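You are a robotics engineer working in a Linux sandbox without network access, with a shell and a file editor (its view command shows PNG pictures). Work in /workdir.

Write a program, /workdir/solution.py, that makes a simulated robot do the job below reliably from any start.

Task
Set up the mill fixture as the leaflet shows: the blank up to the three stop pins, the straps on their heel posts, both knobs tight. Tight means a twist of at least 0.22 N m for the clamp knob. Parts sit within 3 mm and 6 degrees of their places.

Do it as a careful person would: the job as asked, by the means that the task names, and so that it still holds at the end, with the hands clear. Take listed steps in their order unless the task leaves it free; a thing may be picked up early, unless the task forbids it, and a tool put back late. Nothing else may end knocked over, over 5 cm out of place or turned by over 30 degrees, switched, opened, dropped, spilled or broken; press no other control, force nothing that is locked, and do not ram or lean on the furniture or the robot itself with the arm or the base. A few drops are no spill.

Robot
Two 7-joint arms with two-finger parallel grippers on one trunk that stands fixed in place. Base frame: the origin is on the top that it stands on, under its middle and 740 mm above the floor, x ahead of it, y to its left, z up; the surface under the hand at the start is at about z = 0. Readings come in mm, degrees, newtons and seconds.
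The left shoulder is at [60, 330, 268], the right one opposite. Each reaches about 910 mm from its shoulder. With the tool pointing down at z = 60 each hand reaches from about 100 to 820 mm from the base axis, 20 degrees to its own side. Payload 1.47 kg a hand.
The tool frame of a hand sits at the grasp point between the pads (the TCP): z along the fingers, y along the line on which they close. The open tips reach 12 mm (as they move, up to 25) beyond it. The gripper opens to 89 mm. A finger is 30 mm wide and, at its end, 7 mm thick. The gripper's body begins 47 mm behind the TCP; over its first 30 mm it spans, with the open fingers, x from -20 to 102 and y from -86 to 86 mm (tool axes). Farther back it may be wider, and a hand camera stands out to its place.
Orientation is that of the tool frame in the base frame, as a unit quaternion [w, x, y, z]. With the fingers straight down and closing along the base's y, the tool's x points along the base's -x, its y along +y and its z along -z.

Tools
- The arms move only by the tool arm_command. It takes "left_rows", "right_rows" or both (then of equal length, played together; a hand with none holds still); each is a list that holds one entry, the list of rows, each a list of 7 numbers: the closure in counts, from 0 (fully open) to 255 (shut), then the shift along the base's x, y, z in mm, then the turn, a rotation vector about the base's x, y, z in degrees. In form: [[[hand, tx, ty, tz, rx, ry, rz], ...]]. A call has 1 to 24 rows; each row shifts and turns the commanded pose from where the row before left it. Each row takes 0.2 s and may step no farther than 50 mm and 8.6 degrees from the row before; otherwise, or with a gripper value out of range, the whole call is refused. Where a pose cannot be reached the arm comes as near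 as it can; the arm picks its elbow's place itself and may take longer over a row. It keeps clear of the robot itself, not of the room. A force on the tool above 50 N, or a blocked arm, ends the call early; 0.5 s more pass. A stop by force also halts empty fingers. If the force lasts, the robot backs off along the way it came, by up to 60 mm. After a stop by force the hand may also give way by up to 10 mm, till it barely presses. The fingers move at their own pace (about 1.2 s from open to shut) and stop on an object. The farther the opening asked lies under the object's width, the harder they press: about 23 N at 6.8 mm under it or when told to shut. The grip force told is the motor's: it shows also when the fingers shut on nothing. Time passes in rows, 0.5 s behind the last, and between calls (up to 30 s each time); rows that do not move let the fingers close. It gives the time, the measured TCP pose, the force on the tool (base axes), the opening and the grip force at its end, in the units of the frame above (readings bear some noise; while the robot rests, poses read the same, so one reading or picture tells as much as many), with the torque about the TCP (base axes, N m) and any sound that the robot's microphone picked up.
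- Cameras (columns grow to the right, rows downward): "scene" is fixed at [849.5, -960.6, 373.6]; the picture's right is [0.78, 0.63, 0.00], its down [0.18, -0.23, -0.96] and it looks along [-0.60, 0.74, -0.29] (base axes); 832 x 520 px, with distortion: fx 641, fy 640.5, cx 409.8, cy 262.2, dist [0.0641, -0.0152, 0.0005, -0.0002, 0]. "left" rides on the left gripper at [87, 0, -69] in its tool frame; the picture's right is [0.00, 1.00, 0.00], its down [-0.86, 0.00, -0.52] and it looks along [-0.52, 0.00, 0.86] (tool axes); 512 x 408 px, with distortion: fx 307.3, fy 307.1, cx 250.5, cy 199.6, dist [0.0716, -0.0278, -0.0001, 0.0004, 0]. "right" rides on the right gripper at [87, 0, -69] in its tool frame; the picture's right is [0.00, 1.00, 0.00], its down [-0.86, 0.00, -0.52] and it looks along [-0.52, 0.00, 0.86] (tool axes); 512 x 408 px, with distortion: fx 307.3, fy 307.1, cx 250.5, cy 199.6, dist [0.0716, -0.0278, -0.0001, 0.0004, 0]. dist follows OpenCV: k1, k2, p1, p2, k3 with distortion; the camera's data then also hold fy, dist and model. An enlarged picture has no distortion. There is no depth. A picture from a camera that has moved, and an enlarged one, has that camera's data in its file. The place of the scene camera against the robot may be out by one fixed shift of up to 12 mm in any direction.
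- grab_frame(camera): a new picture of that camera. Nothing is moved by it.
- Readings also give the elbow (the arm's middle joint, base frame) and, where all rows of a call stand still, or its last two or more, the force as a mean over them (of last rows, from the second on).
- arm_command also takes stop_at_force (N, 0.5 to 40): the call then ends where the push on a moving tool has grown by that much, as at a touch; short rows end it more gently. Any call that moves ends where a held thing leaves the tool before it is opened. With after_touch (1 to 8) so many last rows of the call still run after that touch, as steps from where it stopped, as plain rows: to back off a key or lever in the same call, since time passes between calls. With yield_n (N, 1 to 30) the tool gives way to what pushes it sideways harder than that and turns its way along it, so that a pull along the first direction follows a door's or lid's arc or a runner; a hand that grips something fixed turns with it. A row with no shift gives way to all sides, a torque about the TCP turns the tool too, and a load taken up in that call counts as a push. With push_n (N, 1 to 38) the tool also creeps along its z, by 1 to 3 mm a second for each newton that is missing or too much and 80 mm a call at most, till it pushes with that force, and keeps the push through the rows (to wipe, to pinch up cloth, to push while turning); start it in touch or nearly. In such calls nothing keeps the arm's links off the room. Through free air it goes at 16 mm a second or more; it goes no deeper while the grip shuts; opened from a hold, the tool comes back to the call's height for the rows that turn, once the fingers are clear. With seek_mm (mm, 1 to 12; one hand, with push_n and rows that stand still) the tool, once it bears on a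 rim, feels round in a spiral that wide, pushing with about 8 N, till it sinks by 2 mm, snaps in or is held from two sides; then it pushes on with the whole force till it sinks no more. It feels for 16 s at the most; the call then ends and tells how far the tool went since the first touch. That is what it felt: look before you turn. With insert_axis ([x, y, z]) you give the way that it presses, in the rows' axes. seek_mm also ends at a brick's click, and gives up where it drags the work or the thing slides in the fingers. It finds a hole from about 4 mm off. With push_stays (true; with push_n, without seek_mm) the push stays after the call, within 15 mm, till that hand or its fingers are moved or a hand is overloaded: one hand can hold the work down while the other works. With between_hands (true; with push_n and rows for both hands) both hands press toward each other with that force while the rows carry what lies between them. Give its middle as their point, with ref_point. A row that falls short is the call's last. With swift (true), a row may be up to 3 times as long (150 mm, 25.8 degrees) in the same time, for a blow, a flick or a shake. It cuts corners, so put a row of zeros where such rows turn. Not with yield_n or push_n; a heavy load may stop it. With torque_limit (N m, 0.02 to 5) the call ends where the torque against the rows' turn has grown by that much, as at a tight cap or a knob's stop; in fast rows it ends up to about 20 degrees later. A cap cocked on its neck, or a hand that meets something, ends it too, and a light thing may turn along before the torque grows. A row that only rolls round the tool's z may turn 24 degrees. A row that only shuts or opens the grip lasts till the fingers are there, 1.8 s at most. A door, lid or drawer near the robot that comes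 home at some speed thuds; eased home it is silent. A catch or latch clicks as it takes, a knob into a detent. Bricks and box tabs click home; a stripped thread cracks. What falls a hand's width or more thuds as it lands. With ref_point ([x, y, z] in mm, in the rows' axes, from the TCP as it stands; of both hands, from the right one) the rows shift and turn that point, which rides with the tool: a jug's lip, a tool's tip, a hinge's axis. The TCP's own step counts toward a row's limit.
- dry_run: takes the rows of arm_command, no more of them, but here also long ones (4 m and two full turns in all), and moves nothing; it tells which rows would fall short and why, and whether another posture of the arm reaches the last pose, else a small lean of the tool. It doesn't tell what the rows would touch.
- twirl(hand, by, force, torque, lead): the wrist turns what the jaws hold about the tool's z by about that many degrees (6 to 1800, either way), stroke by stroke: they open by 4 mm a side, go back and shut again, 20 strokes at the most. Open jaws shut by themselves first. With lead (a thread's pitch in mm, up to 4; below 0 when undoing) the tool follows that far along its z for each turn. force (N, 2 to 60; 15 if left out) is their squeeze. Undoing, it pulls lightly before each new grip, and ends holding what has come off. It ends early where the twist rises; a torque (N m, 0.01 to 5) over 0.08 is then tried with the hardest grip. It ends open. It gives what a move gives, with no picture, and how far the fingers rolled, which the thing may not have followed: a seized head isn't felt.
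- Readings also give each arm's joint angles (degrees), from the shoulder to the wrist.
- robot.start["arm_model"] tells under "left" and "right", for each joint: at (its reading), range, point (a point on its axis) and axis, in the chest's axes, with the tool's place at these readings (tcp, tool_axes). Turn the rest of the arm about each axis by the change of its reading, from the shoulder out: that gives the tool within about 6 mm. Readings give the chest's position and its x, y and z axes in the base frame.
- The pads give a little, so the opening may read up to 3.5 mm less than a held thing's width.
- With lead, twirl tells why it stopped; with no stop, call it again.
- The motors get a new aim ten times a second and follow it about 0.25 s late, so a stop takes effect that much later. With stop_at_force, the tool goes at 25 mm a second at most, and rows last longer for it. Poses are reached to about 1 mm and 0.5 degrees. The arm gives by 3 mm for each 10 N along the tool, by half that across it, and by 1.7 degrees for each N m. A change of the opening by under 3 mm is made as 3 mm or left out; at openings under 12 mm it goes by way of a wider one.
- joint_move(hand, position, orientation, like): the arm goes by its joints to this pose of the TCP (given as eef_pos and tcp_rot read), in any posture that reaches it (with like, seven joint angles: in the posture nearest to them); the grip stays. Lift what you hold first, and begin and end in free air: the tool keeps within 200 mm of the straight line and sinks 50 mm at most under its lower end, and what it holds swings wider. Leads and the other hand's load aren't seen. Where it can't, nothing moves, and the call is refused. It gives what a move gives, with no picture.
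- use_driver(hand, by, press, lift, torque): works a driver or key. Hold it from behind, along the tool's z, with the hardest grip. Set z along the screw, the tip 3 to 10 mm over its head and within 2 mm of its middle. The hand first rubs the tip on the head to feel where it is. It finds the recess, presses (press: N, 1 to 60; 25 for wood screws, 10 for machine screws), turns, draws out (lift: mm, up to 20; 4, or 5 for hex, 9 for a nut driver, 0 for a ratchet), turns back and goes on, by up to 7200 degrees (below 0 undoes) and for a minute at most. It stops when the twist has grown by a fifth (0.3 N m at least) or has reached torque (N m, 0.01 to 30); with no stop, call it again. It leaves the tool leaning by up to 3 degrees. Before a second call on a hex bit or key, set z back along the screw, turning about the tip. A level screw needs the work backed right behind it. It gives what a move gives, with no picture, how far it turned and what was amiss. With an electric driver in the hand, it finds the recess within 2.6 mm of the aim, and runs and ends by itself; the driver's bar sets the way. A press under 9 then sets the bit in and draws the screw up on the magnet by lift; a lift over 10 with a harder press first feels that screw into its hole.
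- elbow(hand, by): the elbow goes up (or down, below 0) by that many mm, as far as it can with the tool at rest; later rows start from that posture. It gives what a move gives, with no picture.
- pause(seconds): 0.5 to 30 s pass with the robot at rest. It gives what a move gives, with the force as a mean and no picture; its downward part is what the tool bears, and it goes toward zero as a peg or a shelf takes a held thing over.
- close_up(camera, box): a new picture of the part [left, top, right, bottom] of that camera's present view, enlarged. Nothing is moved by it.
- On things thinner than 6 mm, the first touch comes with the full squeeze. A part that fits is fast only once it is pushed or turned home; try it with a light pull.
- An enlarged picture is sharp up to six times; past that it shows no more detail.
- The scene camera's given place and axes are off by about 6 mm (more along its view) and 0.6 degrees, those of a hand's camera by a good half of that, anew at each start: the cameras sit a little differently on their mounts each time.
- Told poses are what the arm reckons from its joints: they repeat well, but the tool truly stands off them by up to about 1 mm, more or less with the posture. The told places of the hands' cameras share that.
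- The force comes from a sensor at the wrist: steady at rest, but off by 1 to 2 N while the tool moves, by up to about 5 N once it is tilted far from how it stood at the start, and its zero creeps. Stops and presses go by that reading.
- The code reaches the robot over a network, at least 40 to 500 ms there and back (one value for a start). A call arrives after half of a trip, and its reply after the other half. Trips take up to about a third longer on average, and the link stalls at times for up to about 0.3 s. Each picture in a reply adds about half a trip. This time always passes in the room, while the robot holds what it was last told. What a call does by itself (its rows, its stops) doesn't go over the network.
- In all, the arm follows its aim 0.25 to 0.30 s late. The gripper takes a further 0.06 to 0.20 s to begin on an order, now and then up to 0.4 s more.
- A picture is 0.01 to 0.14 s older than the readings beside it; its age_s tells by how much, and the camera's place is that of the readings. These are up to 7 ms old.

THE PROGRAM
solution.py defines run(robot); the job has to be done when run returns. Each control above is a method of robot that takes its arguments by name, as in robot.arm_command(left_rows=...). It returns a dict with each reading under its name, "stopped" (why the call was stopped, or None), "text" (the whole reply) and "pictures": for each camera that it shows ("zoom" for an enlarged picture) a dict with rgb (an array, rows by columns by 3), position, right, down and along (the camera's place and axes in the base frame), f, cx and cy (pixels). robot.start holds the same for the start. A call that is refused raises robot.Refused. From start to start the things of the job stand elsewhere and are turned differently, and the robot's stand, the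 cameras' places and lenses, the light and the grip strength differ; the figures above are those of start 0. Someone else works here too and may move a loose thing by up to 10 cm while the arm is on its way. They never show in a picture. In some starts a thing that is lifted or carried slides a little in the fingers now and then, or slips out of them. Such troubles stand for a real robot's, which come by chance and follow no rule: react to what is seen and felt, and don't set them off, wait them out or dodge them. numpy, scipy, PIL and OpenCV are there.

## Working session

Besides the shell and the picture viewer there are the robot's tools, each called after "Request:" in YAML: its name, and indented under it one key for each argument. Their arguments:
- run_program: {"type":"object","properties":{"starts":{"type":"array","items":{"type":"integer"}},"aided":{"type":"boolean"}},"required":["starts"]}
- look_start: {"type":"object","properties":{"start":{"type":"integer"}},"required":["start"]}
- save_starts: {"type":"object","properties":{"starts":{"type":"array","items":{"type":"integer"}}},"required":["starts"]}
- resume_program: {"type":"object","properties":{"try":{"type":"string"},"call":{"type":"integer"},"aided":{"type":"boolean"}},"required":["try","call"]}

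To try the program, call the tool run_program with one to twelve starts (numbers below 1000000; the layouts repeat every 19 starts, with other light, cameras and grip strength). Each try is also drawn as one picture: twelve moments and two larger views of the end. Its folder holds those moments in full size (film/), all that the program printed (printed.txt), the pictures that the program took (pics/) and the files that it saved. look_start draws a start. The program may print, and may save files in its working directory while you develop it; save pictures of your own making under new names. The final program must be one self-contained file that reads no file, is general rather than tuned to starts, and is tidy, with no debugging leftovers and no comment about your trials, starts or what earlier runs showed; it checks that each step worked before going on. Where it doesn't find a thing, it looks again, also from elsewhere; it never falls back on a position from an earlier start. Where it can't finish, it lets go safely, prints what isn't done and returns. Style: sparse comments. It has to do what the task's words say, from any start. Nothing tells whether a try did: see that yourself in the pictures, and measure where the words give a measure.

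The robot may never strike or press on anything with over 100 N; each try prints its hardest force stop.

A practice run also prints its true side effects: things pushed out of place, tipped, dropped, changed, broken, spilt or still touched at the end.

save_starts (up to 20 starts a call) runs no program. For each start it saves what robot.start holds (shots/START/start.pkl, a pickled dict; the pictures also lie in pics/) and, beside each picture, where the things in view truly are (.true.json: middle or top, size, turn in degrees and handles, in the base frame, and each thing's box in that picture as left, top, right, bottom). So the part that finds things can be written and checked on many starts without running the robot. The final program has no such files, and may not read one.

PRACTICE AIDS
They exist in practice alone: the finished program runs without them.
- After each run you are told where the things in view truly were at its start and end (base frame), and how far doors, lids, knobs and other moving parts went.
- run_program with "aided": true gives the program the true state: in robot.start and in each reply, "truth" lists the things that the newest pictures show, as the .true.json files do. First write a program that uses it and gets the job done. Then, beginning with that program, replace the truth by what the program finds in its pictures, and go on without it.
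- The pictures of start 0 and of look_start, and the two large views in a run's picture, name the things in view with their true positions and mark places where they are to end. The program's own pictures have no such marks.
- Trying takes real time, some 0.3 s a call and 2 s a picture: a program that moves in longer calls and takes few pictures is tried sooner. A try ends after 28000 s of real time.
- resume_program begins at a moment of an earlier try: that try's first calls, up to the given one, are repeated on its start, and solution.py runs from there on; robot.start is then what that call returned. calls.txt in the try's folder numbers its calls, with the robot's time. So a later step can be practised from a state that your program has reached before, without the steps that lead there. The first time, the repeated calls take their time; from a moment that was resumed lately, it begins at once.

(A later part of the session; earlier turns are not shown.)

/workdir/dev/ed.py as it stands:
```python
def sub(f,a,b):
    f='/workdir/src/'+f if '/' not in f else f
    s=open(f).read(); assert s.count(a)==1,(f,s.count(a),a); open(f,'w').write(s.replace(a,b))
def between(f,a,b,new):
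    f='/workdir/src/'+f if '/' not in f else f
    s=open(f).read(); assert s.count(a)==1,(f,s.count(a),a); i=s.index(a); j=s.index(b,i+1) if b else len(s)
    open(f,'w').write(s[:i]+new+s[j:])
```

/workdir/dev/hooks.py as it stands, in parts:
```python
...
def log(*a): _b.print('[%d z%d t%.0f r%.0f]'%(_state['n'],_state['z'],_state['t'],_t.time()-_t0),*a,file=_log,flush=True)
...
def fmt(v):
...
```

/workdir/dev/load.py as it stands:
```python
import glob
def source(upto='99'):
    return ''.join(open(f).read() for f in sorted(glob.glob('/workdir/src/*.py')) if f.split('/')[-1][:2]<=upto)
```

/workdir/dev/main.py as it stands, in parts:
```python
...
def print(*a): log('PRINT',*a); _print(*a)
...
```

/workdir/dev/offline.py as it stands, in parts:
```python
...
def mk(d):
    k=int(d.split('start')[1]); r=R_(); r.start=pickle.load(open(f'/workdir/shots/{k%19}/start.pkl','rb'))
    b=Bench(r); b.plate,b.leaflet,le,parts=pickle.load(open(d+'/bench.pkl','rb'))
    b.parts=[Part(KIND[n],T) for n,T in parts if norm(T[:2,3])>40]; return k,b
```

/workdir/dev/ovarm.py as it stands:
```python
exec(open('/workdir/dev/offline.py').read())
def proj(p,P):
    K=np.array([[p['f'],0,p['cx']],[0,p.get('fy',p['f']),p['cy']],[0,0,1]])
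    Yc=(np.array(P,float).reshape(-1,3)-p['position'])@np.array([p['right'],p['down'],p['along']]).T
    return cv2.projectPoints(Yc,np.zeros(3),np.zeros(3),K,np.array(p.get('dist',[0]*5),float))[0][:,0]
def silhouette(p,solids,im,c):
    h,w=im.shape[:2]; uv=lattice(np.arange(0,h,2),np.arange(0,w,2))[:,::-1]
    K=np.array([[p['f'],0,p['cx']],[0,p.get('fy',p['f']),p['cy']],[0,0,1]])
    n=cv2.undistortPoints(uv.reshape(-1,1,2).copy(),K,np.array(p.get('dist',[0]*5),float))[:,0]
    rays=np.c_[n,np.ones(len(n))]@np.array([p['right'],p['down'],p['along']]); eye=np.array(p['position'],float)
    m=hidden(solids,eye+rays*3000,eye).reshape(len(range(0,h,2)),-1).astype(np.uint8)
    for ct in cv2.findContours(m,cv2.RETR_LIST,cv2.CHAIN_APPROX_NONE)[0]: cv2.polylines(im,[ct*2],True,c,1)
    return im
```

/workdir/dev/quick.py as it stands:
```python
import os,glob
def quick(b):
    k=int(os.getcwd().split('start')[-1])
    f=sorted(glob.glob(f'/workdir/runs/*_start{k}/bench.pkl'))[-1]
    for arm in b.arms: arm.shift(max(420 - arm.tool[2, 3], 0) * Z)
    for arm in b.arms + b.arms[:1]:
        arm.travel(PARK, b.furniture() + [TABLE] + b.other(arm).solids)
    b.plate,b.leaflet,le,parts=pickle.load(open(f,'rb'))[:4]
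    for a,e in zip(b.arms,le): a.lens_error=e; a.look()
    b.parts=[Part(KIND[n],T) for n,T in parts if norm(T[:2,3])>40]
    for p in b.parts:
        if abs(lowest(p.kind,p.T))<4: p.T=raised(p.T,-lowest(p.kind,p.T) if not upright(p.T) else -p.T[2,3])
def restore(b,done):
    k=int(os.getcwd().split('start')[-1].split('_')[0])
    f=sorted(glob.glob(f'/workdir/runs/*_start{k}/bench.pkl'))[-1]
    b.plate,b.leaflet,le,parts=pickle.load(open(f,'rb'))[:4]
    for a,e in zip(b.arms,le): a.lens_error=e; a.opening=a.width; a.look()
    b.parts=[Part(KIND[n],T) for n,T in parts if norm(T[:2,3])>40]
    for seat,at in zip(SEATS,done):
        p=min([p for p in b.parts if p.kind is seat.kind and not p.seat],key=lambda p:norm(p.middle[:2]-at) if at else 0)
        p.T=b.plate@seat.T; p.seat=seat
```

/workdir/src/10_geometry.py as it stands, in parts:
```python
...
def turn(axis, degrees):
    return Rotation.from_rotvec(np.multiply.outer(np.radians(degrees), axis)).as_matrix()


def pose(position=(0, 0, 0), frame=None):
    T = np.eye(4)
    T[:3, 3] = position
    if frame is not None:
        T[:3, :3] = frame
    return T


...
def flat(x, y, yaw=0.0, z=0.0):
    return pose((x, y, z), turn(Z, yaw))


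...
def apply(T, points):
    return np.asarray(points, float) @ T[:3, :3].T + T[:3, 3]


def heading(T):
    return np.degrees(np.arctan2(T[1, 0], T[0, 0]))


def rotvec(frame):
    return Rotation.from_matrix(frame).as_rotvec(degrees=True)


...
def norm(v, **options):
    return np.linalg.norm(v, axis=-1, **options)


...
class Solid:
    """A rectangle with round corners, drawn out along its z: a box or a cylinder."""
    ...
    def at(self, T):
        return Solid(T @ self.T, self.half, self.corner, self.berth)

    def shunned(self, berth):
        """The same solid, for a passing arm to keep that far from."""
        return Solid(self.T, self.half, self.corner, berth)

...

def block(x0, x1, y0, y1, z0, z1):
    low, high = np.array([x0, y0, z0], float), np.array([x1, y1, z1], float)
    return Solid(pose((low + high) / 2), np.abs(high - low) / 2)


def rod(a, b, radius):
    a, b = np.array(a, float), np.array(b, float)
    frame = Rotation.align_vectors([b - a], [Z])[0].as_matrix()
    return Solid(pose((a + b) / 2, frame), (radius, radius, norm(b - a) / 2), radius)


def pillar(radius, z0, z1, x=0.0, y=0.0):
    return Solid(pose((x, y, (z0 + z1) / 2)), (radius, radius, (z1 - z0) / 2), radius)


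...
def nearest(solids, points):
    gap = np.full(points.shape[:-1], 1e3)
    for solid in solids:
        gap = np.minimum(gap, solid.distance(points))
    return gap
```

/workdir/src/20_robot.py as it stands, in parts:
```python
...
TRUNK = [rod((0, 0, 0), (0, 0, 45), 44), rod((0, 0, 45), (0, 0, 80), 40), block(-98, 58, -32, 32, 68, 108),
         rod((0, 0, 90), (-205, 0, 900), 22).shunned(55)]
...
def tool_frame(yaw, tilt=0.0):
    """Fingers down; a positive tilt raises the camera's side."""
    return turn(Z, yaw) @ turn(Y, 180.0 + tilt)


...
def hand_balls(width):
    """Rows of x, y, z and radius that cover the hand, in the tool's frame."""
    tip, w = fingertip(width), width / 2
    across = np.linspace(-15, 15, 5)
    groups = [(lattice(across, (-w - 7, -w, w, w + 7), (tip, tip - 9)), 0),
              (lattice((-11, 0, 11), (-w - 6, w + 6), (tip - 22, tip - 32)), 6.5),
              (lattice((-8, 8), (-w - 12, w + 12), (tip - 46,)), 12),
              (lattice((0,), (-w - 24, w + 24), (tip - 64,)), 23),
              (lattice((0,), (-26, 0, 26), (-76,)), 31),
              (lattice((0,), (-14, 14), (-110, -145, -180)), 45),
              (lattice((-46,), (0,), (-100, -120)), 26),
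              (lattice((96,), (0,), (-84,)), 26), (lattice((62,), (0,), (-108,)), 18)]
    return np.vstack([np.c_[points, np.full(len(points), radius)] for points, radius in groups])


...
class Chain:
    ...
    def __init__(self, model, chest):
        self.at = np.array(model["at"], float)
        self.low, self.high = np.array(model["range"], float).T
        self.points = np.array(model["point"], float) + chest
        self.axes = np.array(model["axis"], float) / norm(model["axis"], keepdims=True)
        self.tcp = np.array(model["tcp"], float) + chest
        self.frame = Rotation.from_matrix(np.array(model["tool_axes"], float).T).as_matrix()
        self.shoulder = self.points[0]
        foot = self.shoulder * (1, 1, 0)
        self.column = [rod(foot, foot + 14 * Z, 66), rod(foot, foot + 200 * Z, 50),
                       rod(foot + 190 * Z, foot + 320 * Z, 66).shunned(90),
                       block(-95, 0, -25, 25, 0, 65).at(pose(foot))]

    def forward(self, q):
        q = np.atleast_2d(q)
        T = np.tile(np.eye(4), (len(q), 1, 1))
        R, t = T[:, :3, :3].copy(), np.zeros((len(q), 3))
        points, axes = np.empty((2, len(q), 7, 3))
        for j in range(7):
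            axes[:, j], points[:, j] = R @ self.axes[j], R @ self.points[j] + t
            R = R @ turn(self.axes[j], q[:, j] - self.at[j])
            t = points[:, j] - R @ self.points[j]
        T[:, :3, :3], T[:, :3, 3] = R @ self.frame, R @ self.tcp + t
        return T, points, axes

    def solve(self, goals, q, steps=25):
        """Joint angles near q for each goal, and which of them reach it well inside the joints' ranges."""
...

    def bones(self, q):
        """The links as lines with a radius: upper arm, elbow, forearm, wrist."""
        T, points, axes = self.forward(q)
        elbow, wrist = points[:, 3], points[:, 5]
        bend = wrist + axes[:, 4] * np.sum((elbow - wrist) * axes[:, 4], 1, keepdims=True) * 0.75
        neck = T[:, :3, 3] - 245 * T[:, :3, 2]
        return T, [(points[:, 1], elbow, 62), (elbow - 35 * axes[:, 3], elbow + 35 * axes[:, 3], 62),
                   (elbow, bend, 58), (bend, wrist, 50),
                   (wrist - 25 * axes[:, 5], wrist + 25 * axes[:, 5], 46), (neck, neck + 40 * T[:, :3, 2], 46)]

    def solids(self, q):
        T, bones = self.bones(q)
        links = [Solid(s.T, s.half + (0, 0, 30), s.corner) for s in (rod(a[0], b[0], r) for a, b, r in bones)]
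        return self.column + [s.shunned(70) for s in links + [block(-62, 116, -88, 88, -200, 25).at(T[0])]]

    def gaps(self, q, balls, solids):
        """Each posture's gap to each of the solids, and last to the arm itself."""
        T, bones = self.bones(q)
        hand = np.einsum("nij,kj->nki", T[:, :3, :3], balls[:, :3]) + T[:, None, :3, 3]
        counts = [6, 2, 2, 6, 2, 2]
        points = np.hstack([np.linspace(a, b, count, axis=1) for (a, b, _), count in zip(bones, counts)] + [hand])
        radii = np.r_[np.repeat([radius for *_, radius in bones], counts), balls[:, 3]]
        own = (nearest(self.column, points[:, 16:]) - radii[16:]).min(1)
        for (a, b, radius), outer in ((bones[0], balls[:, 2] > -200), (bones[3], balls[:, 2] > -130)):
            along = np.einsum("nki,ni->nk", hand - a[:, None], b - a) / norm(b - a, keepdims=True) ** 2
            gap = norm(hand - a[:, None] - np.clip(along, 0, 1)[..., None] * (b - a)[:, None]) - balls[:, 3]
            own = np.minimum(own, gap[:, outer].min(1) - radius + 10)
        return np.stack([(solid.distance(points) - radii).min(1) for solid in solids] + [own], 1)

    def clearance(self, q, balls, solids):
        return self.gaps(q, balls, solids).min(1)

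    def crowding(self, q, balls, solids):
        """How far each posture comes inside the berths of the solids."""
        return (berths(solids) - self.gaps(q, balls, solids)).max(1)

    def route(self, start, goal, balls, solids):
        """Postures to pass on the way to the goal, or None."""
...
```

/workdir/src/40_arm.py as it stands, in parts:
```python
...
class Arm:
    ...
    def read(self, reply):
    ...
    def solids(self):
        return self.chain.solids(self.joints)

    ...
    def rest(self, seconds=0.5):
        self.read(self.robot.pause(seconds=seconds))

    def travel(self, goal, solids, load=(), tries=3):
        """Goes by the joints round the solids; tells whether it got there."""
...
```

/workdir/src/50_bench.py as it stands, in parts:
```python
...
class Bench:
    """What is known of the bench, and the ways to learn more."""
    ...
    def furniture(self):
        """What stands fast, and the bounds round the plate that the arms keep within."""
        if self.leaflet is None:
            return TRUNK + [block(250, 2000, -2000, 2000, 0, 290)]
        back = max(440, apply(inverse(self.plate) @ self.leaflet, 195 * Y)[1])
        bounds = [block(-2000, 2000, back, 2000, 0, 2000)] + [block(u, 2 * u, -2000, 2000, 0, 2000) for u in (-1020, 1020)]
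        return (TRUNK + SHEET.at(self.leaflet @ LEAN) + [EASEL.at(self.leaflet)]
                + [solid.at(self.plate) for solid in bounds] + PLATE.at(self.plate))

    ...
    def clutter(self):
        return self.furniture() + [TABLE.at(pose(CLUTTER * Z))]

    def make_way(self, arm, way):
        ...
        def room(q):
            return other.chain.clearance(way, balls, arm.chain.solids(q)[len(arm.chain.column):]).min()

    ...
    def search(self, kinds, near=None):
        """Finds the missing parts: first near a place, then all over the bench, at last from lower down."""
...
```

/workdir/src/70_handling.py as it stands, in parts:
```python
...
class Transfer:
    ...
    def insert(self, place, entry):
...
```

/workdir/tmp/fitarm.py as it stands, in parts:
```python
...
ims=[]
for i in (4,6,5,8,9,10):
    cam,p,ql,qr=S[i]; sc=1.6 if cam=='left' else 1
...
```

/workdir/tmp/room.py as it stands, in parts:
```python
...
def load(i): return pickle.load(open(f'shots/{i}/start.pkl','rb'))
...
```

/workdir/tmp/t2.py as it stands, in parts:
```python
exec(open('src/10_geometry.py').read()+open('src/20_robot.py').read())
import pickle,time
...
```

View /workdir/tmp/m.png

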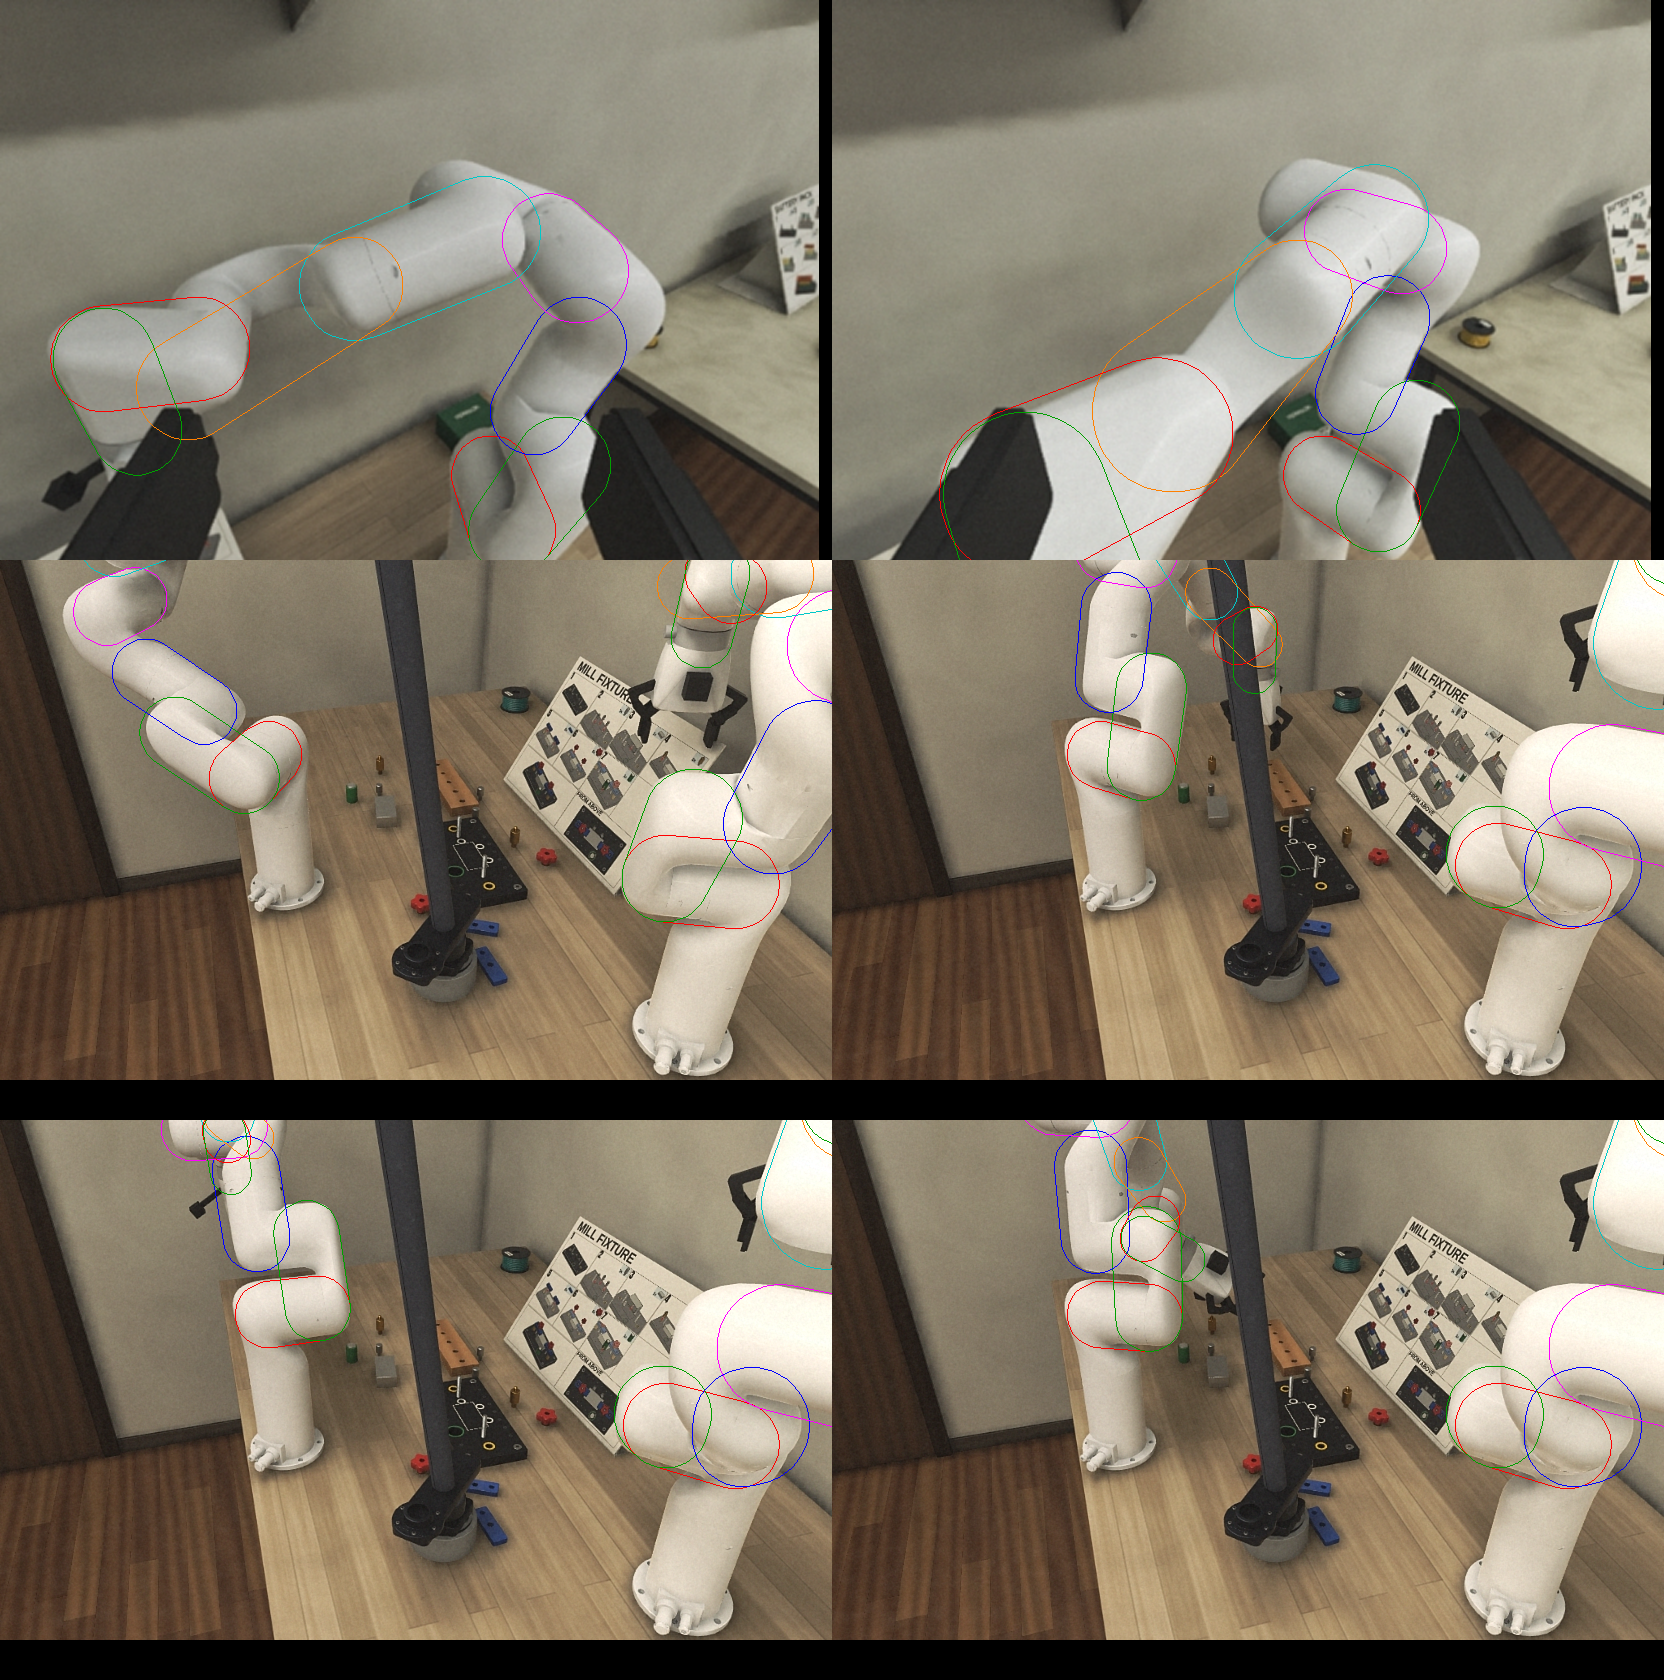

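```bash
cd /workdir; cat > tmp/bones.py <<'E'
fs=wr-275*fw
B=[(sh,sh+75*l2,50),(sh+75*l2,sh+75*l2+115*up,50),(sh+115*up,sh+215*up,50),(sh+215*up,el,50),(el-70*l4,fs-70*l4,50),
   (fs,wr-150*fw,48),(wr-130*fw-50*l6,wr-50*l6,36),(wr+0*l6,neck,48),(neck,neck+90*z,44)]
E
sed -i 's/for i in (4,6,5,8,9,10)/for i in (4,6)/' tmp/fitarm.py; python3 tmp/fitarm.py
```

```text
(no output)
```

View /workdir/tmp/m.png

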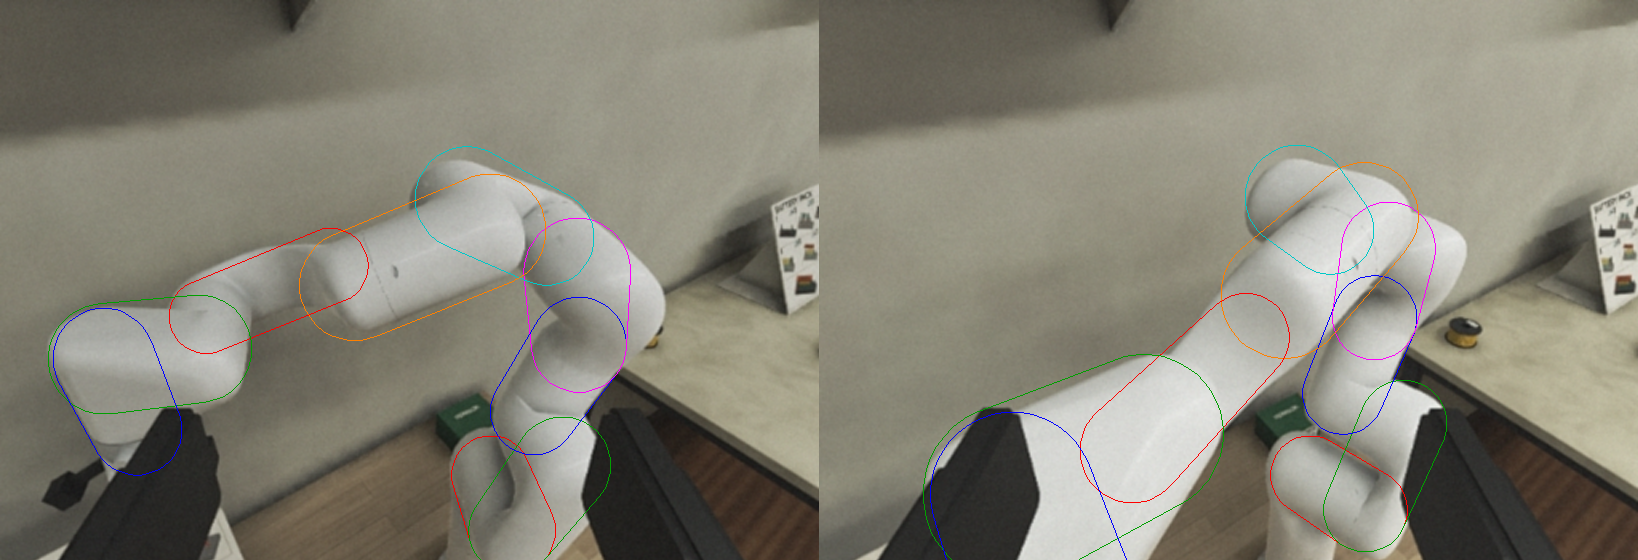

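```bash
cd /workdir; python3 - <<'E'
exec(open('/workdir/dev/ed.py').read())
f='10_geometry.py'
sub(f,'return Solid(T @ self.T, self.half, self.corner, self.berth)','return type(self)(T @ self.T, self.half, self.corner, self.berth)')
sub(f,'return Solid(self.T, self.half, self.corner, berth)','return type(self)(self.T, self.half, self.corner, berth)')
sub(f,'''def block(''','''class Limb(Solid):
    """A cylinder with round ends."""

    def distance(self, points):
        local = np.abs((points - self.T[:3, 3]) @ self.T[:3, :3])
        return norm(np.maximum(local - self.half + self.corner, 0)) - self.corner


def block(''')
sub(f,'''def pillar(''','''def limb(a, b, radius):
    core = rod(a, b, radius)
    return Limb(core.T, core.half + radius * Z, radius)


def pillar(''')
f='20_robot.py'
between(f,'        self.column = [rod','    def forward','''        self.column = [pillar(65, 0, 14, *foot), pillar(50, 0, 315, *foot).shunned(45),
                       block(-95, 0, -25, 25, 0, 65).at(flat(*foot))]

''')
sub(f,'foot = self.shoulder * (1, 1, 0)','foot = self.shoulder[:2]')
between(f,'    def bones(self','    def clearance','''    def bones(self, q):
        """The links as lines with a radius: three of the shoulder, three round the elbow, two of the wrist."""
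        T, points, axes = self.forward(q)
        shoulder, elbow, wrist = points[:, 1], points[:, 3], points[:, 5]
        inward, at_elbow, at_wrist = (axes[:, j] * self.axes[0, 2] for j in (1, 3, 5))
        up, on = (axes[:, j] * np.sign(np.sum(axes[:, j] * way, 1, keepdims=True))
                  for j, way in ((2, elbow - shoulder), (4, wrist - elbow)))
        return T, [(shoulder, shoulder + 75 * inward, 50),
                   (shoulder + 75 * inward, shoulder + 75 * inward + 115 * up, 50),
                   (shoulder + 115 * up, shoulder + 285 * up, 53),
                   (elbow + 25 * at_elbow, elbow - 70 * at_elbow, 53),
                   (elbow - 70 * at_elbow, wrist - 275 * on - 70 * at_elbow, 50),
                   (wrist - 275 * on, wrist - 150 * on, 48),
                   (wrist - 130 * on - 50 * at_wrist, wrist - 50 * at_wrist, 36),
                   (wrist, T[:, :3, 3] - 247 * T[:, :3, 2], 48)]

    def solids(self, q):
        T, bones = self.bones(q)
        links = [limb(a[0], b[0], radius) for a, b, radius in bones] + [block(-62, 116, -88, 88, -220, 25).at(T[0])]
        return [link.shunned(50) for link in links]

    def gaps(self, q, balls, solids):
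        """Each posture's gap to each of the solids, and last to the arm itself."""
        T, bones = self.bones(q)
        hand = np.einsum("nij,kj->nki", T[:, :3, :3], balls[:, :3]) + T[:, None, :3, 3]
        points = np.hstack([np.linspace(a, b, 4, axis=1) for a, b, _ in bones] + [hand])
        radii = np.r_[np.repeat([radius for *_, radius in bones], 4), balls[:, 3]]
        own = (nearest(self.column, points[:, 24:]) - radii[24:]).min(1)
        far = np.r_[np.zeros(32, bool), balls[:, 2] > -130]
        for k, which in ((0, np.s_[24:]), (1, np.s_[24:]), (2, np.s_[28:]), (5, far), (6, far)):
            a, b, radius = bones[k]
            arms, line = points[:, which] - a[:, None], (b - a)[:, None]
            along = np.clip(np.sum(arms * line, 2, keepdims=True) / norm(line, keepdims=True) ** 2, 0, 1)
            own = np.minimum(own, (norm(arms - along * line) - radii[which]).min(1) - radius)
        return np.stack([(solid.distance(points) - radii).min(1) for solid in solids] + [own], 1)

''')
sub(f,'(-110, -145, -180)','(-110, -145, -180, -210)')
sub('40_arm.py','return self.chain.solids(self.joints)','return self.chain.column + self.chain.solids(self.joints)')
sub('50_bench.py','arm.chain.solids(q)[len(arm.chain.column):]','arm.chain.solids(q)')
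sub('50_bench.py','''        bounds = [block(-2000, 2000, back, 2000, 0, 2000)] + [block(u, 2 * u, -2000, 2000, 0, 2000) for u in (-1020, 1020)]
''','''        bounds = [block(-2000, 2000, back, 2000, 0, 2000), block(-2000, 2000, back - 260, 2000, 715, 2000),
                  block(-2000, -1020, -2000, 2000, 0, 2000), block(1020, 2000, -2000, 2000, 0, 2000)]
''')
E
cat > dev/probe2.py <<'E'
import sys,pickle,re; sys.path.insert(0,'/workdir/dev')
import load; exec(load.source('80')); exec(open('/workdir/dev/hooks.py').read()); exec(open('/workdir/dev/quick.py').read())
def run(robot):
    b=Bench(robot); quick(b); L,R=b.arms; out=[]; rng=np.random.default_rng(1)
    for ql,q0,target,n in (([-60,-50,0,120,0,110,0],[55,20,0,100,0,60,0],(60,330),40),([-60,-50,0,120,0,110,0],[40,-10,0,130,0,60,0],(0,0),90),([-60,-50,0,120,0,110,0],[20,-20,0,140,0,60,0],(60,-330),70)):
        b.travel(L,np.array(ql,float)); R.travel(np.array(q0,float),b.clutter()+L.solids); R.rest(); log(L.joints,R.joints,fmt(R.tool))
        solids=TRUNK+L.solids; balls=hand_balls(R.width); t=np.array([*target,0.]); c=0
        while c<n:
            base=np.degrees(np.arctan2(*(R.told[:2,3]-t[:2])[::-1])); d=turn(Z,base+rng.uniform(-60,60))@X
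            F=turn(np.cross(Z,d),rng.choice([0,0,15,30,45]))@tool_frame(heading(R.told)+180+rng.uniform(-150,150))
            A=pose(t+260*d+rng.uniform(20,130)*Z,F)
            q=R.joints[None]; ok=True; sw=rotvec(F@R.told[:3,:3].T); sh=A[:3,3]-R.told[:3,3]
            for s in np.linspace(.1,1,10):
                q,r=R.chain.solve(pose(R.told[:3,3]+s*sh,Rotation.from_rotvec(s*sw,degrees=True).as_matrix()@R.told[:3,:3])[None],q,8); ok&=r[0]
            if not ok or R.chain.clearance(q,balls,solids)[0]<35: continue
            rows=[[0,*sh.tolist(),*sw.tolist()]]+[[0,*(-10*d).tolist(),0,0,0]]*23
            text=robot.dry_run(right_rows=[rows])['text']; c+=1
            m=re.search(r'\(row (\d+): ([^;]*); short by ([\d.]+)',text)
            if not m: log('none',text[:200]); continue
            k=int(m[1]); qs=[]
            for i in range(1,k): q,r=R.chain.solve((pose(-10*i*d)@A)[None],q,8)
            g=R.chain.gaps(q,balls,solids)[0]
            out.append((target,k,m[2],float(m[3]),q[0],g,L.joints,text))
    pickle.dump(out,open('probe.pkl','wb'))
E
echo "exec(open('/workdir/dev/probe2.py').read())" > solution.py
```

```text
(no output)
```

Request:
run_program:
  starts: [16]
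  aided: true

```text
start 16: the program ran to its end; ended at 79 s after 216 calls; force stops 0; side effects: none; picture: runs/021_start16/film.png
truly, at the start (base frame, mm): stop pin middle [660.0, 597.0, 16.0], turned -13.0 degrees; stop pin middle [480.0, 442.0, 16.0], turned 38.0 degrees; stop pin middle [701.0, 331.0, 16.0], turned -7.0 degrees; heel post middle [535.0, 355.0, 23.0], turned 25.0 degrees; heel post middle [385.0, 42.0, 23.0], turned -64.0 degrees; aluminium blank middle [527.0, 180.0, 13.0], turned 77.0 degrees; strap clamp middle [192.0, 220.0, 5.0], turned -57.0 degrees; strap clamp middle [156.0, 150.0, 5.0], turned -50.0 degrees; height puck middle [713.0, 487.0, 19.0], turned -86.0 degrees; clamp knob middle [385.0, 351.0, 12.0], turned -92.0 degrees; clamp knob middle [233.0, 23.0, 12.0], turned 65.0 degrees; fixture leaflet middle [654.0, 38.0, 133.0], turned -126.0 degrees; pin rack middle [635.0, 369.0, 11.0], turned -135.0 degrees
truly, at the end (base frame, mm): stop pin middle [660.0, 597.0, 16.0], turned -13.0 degrees; stop pin middle [480.0, 442.0, 16.0], turned 38.0 degrees; stop pin middle [701.0, 331.0, 16.0], turned -7.0 degrees; heel post middle [535.0, 355.0, 23.0], turned 25.0 degrees; heel post middle [385.0, 42.0, 23.0], turned -64.0 degrees; aluminium blank middle [527.0, 180.0, 13.0], turned 77.0 degrees; strap clamp middle [192.0, 220.0, 5.0], turned -57.0 degrees; strap clamp middle [156.0, 150.0, 5.0], turned -50.0 degrees; height puck middle [713.0, 487.0, 19.0], turned -86.0 degrees; clamp knob middle [385.0, 351.0, 12.0], turned -92.0 degrees; clamp knob middle [233.0, 23.0, 12.0], turned 65.0 degrees; spares carton middle [232.0, -486.0, 30.0], turned -137.0 degrees; fixture leaflet middle [654.0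, 38.0, 133.0], turned -126.0 degrees
```

```bash
cd /workdir; grep -c none runs/021_start16/log.txt; python3 - <<'E'
exec(open('/workdir/dev/offline.py').read())
P=pickle.load(open('/workdir/runs/021_start16/probe.pkl','rb'))
names=['foot','neck','bracket','pole','cflange','column','plug','sh','l2','up','el','l4','fa','l5','wr','hand','own']
print(P[50][-1][:600])
from collections import defaultdict
D=defaultdict(list)
for t,k,why,short,q,g,ql,text in P:
    D[(t,why,names[g.argmin()])].append(round(g.min()+min(short,10)))
for k,v in sorted(D.items()): print(k,sorted(v))
E
```

```text
11
right hand would fall short: row 21, 22, 23, 24 (row 21: the arm would meet the robot's body; short by 6.0 mm and 0.0 degrees; no clear posture reaches the last pose from here)
((0, 0), "the arm would meet the robot's body", 'bracket') [-29, -26, -21, -20, -17, -17, -16, -14, -14, -14, -13, -12, -12, -11, -11, -11, -11, -10, -10, -9, -9, -9, -8, -8, -6, -4, -4, -3, -3, -3, -1, -1, 0, 1, 2, 2, 2, 2, 5, 7, 10]
((0, 0), "the arm would meet the robot's body", 'neck') [-5, -4, -3, -3, -2, -2, 2]
((0, 0), "the arm would meet the robot's body", 'own') [-8]
((0, 0), "the arm would meet the robot's body", 'pole') [-18, -15, -15, -13, -13, -13, -13, -11, -10, -8, -7, -5, -4, -2, -2, -1, -1, -1, 0, 0, 0, 0, 1, 1, 1, 1, 1, 2, 6, 7]
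((60, -330), 'joint 2, 4 at its end (1 is at the shoulder)', 'own') [4, 9, 10, 26, 30, 31, 31, 32, 33, 33, 34, 34, 35, 35, 38]
((60, -330), 'joint 4 at its end (1 is at the shoulder)', 'own') [23, 26, 27, 34, 35, 36, 36]
((60, -330), 'joint 4, 7 at its end (1 is at the shoulder)', 'own') [12]
((60, -330), "the arm would meet the robot's body", 'own') [6, 7, 8, 8, 9, 10, 10, 11, 12, 13, 13, 14, 15, 15, 17, 19, 19, 19, 20, 20, 20, 21, 23, 23, 23, 23, 23, 23, 24, 24, 24, 25, 25, 26, 26, 28, 28, 29, 29, 30, 30, 31, 32, 34, 34, 34, 40]
((60, 330), 'the arm would meet the other arm', 'column') [20]
((60, 330), 'the arm would meet the other arm', 'l2') [-12, -9, -6, -4, -3, -2, 0, 1, 2, 3, 4, 4, 4, 5, 6, 6, 7, 9, 14]
((60, 330), 'the arm would meet the other arm', 'sh') [-5, -2, 1, 2, 2, 4, 7, 8, 13]
((60, 330), "the arm would meet the robot's body", 'column') [1, 9, 15, 15, 16, 24, 24, 30, 36]
((60, 330), "the arm would meet the robot's body", 'l2') [5]
((60, 330), "the arm would meet the robot's body", 'sh') [15]
```

```bash
cd /workdir; python3 - <<'E'
exec(open('/workdir/dev/offline.py').read())
P=pickle.load(open('/workdir/runs/021_start16/probe.pkl','rb'))
k,b=mk('/workdir/runs/019_start16'); R=b.arms[1]; balls=hand_balls(OPEN)
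rows=[]
for t,k,why,short,q,g,ql,text in P:
    if t==(0,0) or 'body' not in why: continue
    T=R.chain.forward(q)[0][0]; p=apply(T,balls[:,:3])-(*t,0)
    r=norm(p[:,:2])-balls[:,3]+min(short,10); low=p[:,2]<200+balls[:,3]; i=np.where(low,r,999).argmin()
    rows.append((round(r[i]),round(p[i,2]),round(np.degrees(np.arctan2(p[i,1],p[i,0]))),balls[i].round().astype(int).tolist(),round(q[3]),round(short),t[1]))
for r in sorted(rows)[::2]: print(r)
E
```

```text
(51, 161, -55, [96, 0, -84, 26], 116, 5, 330)
(58, 176, 84, [0, 68, -52, 23], 181, 13, -330)
(60, 216, 39, [96, 0, -84, 26], 181, 10, -330)
(61, 225, 37, [-46, 0, -100, 26], 181, 13, -330)
(63, 196, 5, [96, 0, -84, 26], 181, 11, -330)
(65, 112, 70, [-15, -51, 12, 0], 173, 9, -330)
(65, 153, 50, [8, 51, 12, 0], 161, 11, -330)
(66, 109, -86, [-15, 44, 12, 0], 121, 4, 330)
(67, 113, 50, [15, 51, 12, 0], 163, 10, -330)
(69, 113, 27, [-15, 51, 12, 0], 171, 7, -330)
(69, 157, 25, [96, 0, -84, 26], 168, 10, -330)
(70, 192, 72, [0, 68, -52, 23], 181, 12, -330)
(73, 52, -84, [-15, 44, 12, 0], 111, 4, 330)
(73, 109, -29, [-15, 51, 12, 0], 162, 9, -330)
(73, 127, -19, [15, -51, 12, 0], 161, 9, -330)
(73, 137, 53, [0, 68, -52, 23], 172, 9, -330)
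(74, 167, -82, [96, 0, -84, 26], 119, 10, 330)
(74, 195, 70, [0, 68, -52, 23], 181, 11, -330)
(75, 185, -12, [0, -68, -52, 23], 181, 5, -330)
(76, 207, 45, [96, 0, -84, 26], 181, 10, -330)
(78, 185, 29, [0, 68, -52, 23], 181, 7, -330)
(80, 75, -40, [15, 51, 12, 0], 124, 9, 330)
(80, 81, 39, [-15, -51, 12, 0], 160, 6, -330)
(82, 42, -38, [-15, 44, 12, 0], 168, 12, -330)
(84, 87, 5, [-15, -51, 12, 0], 160, 9, -330)
(91, 209, 21, [-46, 0, -100, 26], 181, 6, -330)
(96, 230, -19, [0, 26, -76, 31], 181, 10, -330)
(101, 125, 97, [15, 51, 12, 0], 176, 10, -330)
(110, 173, 32, [-46, 0, -100, 26], 181, 4, -330)
```

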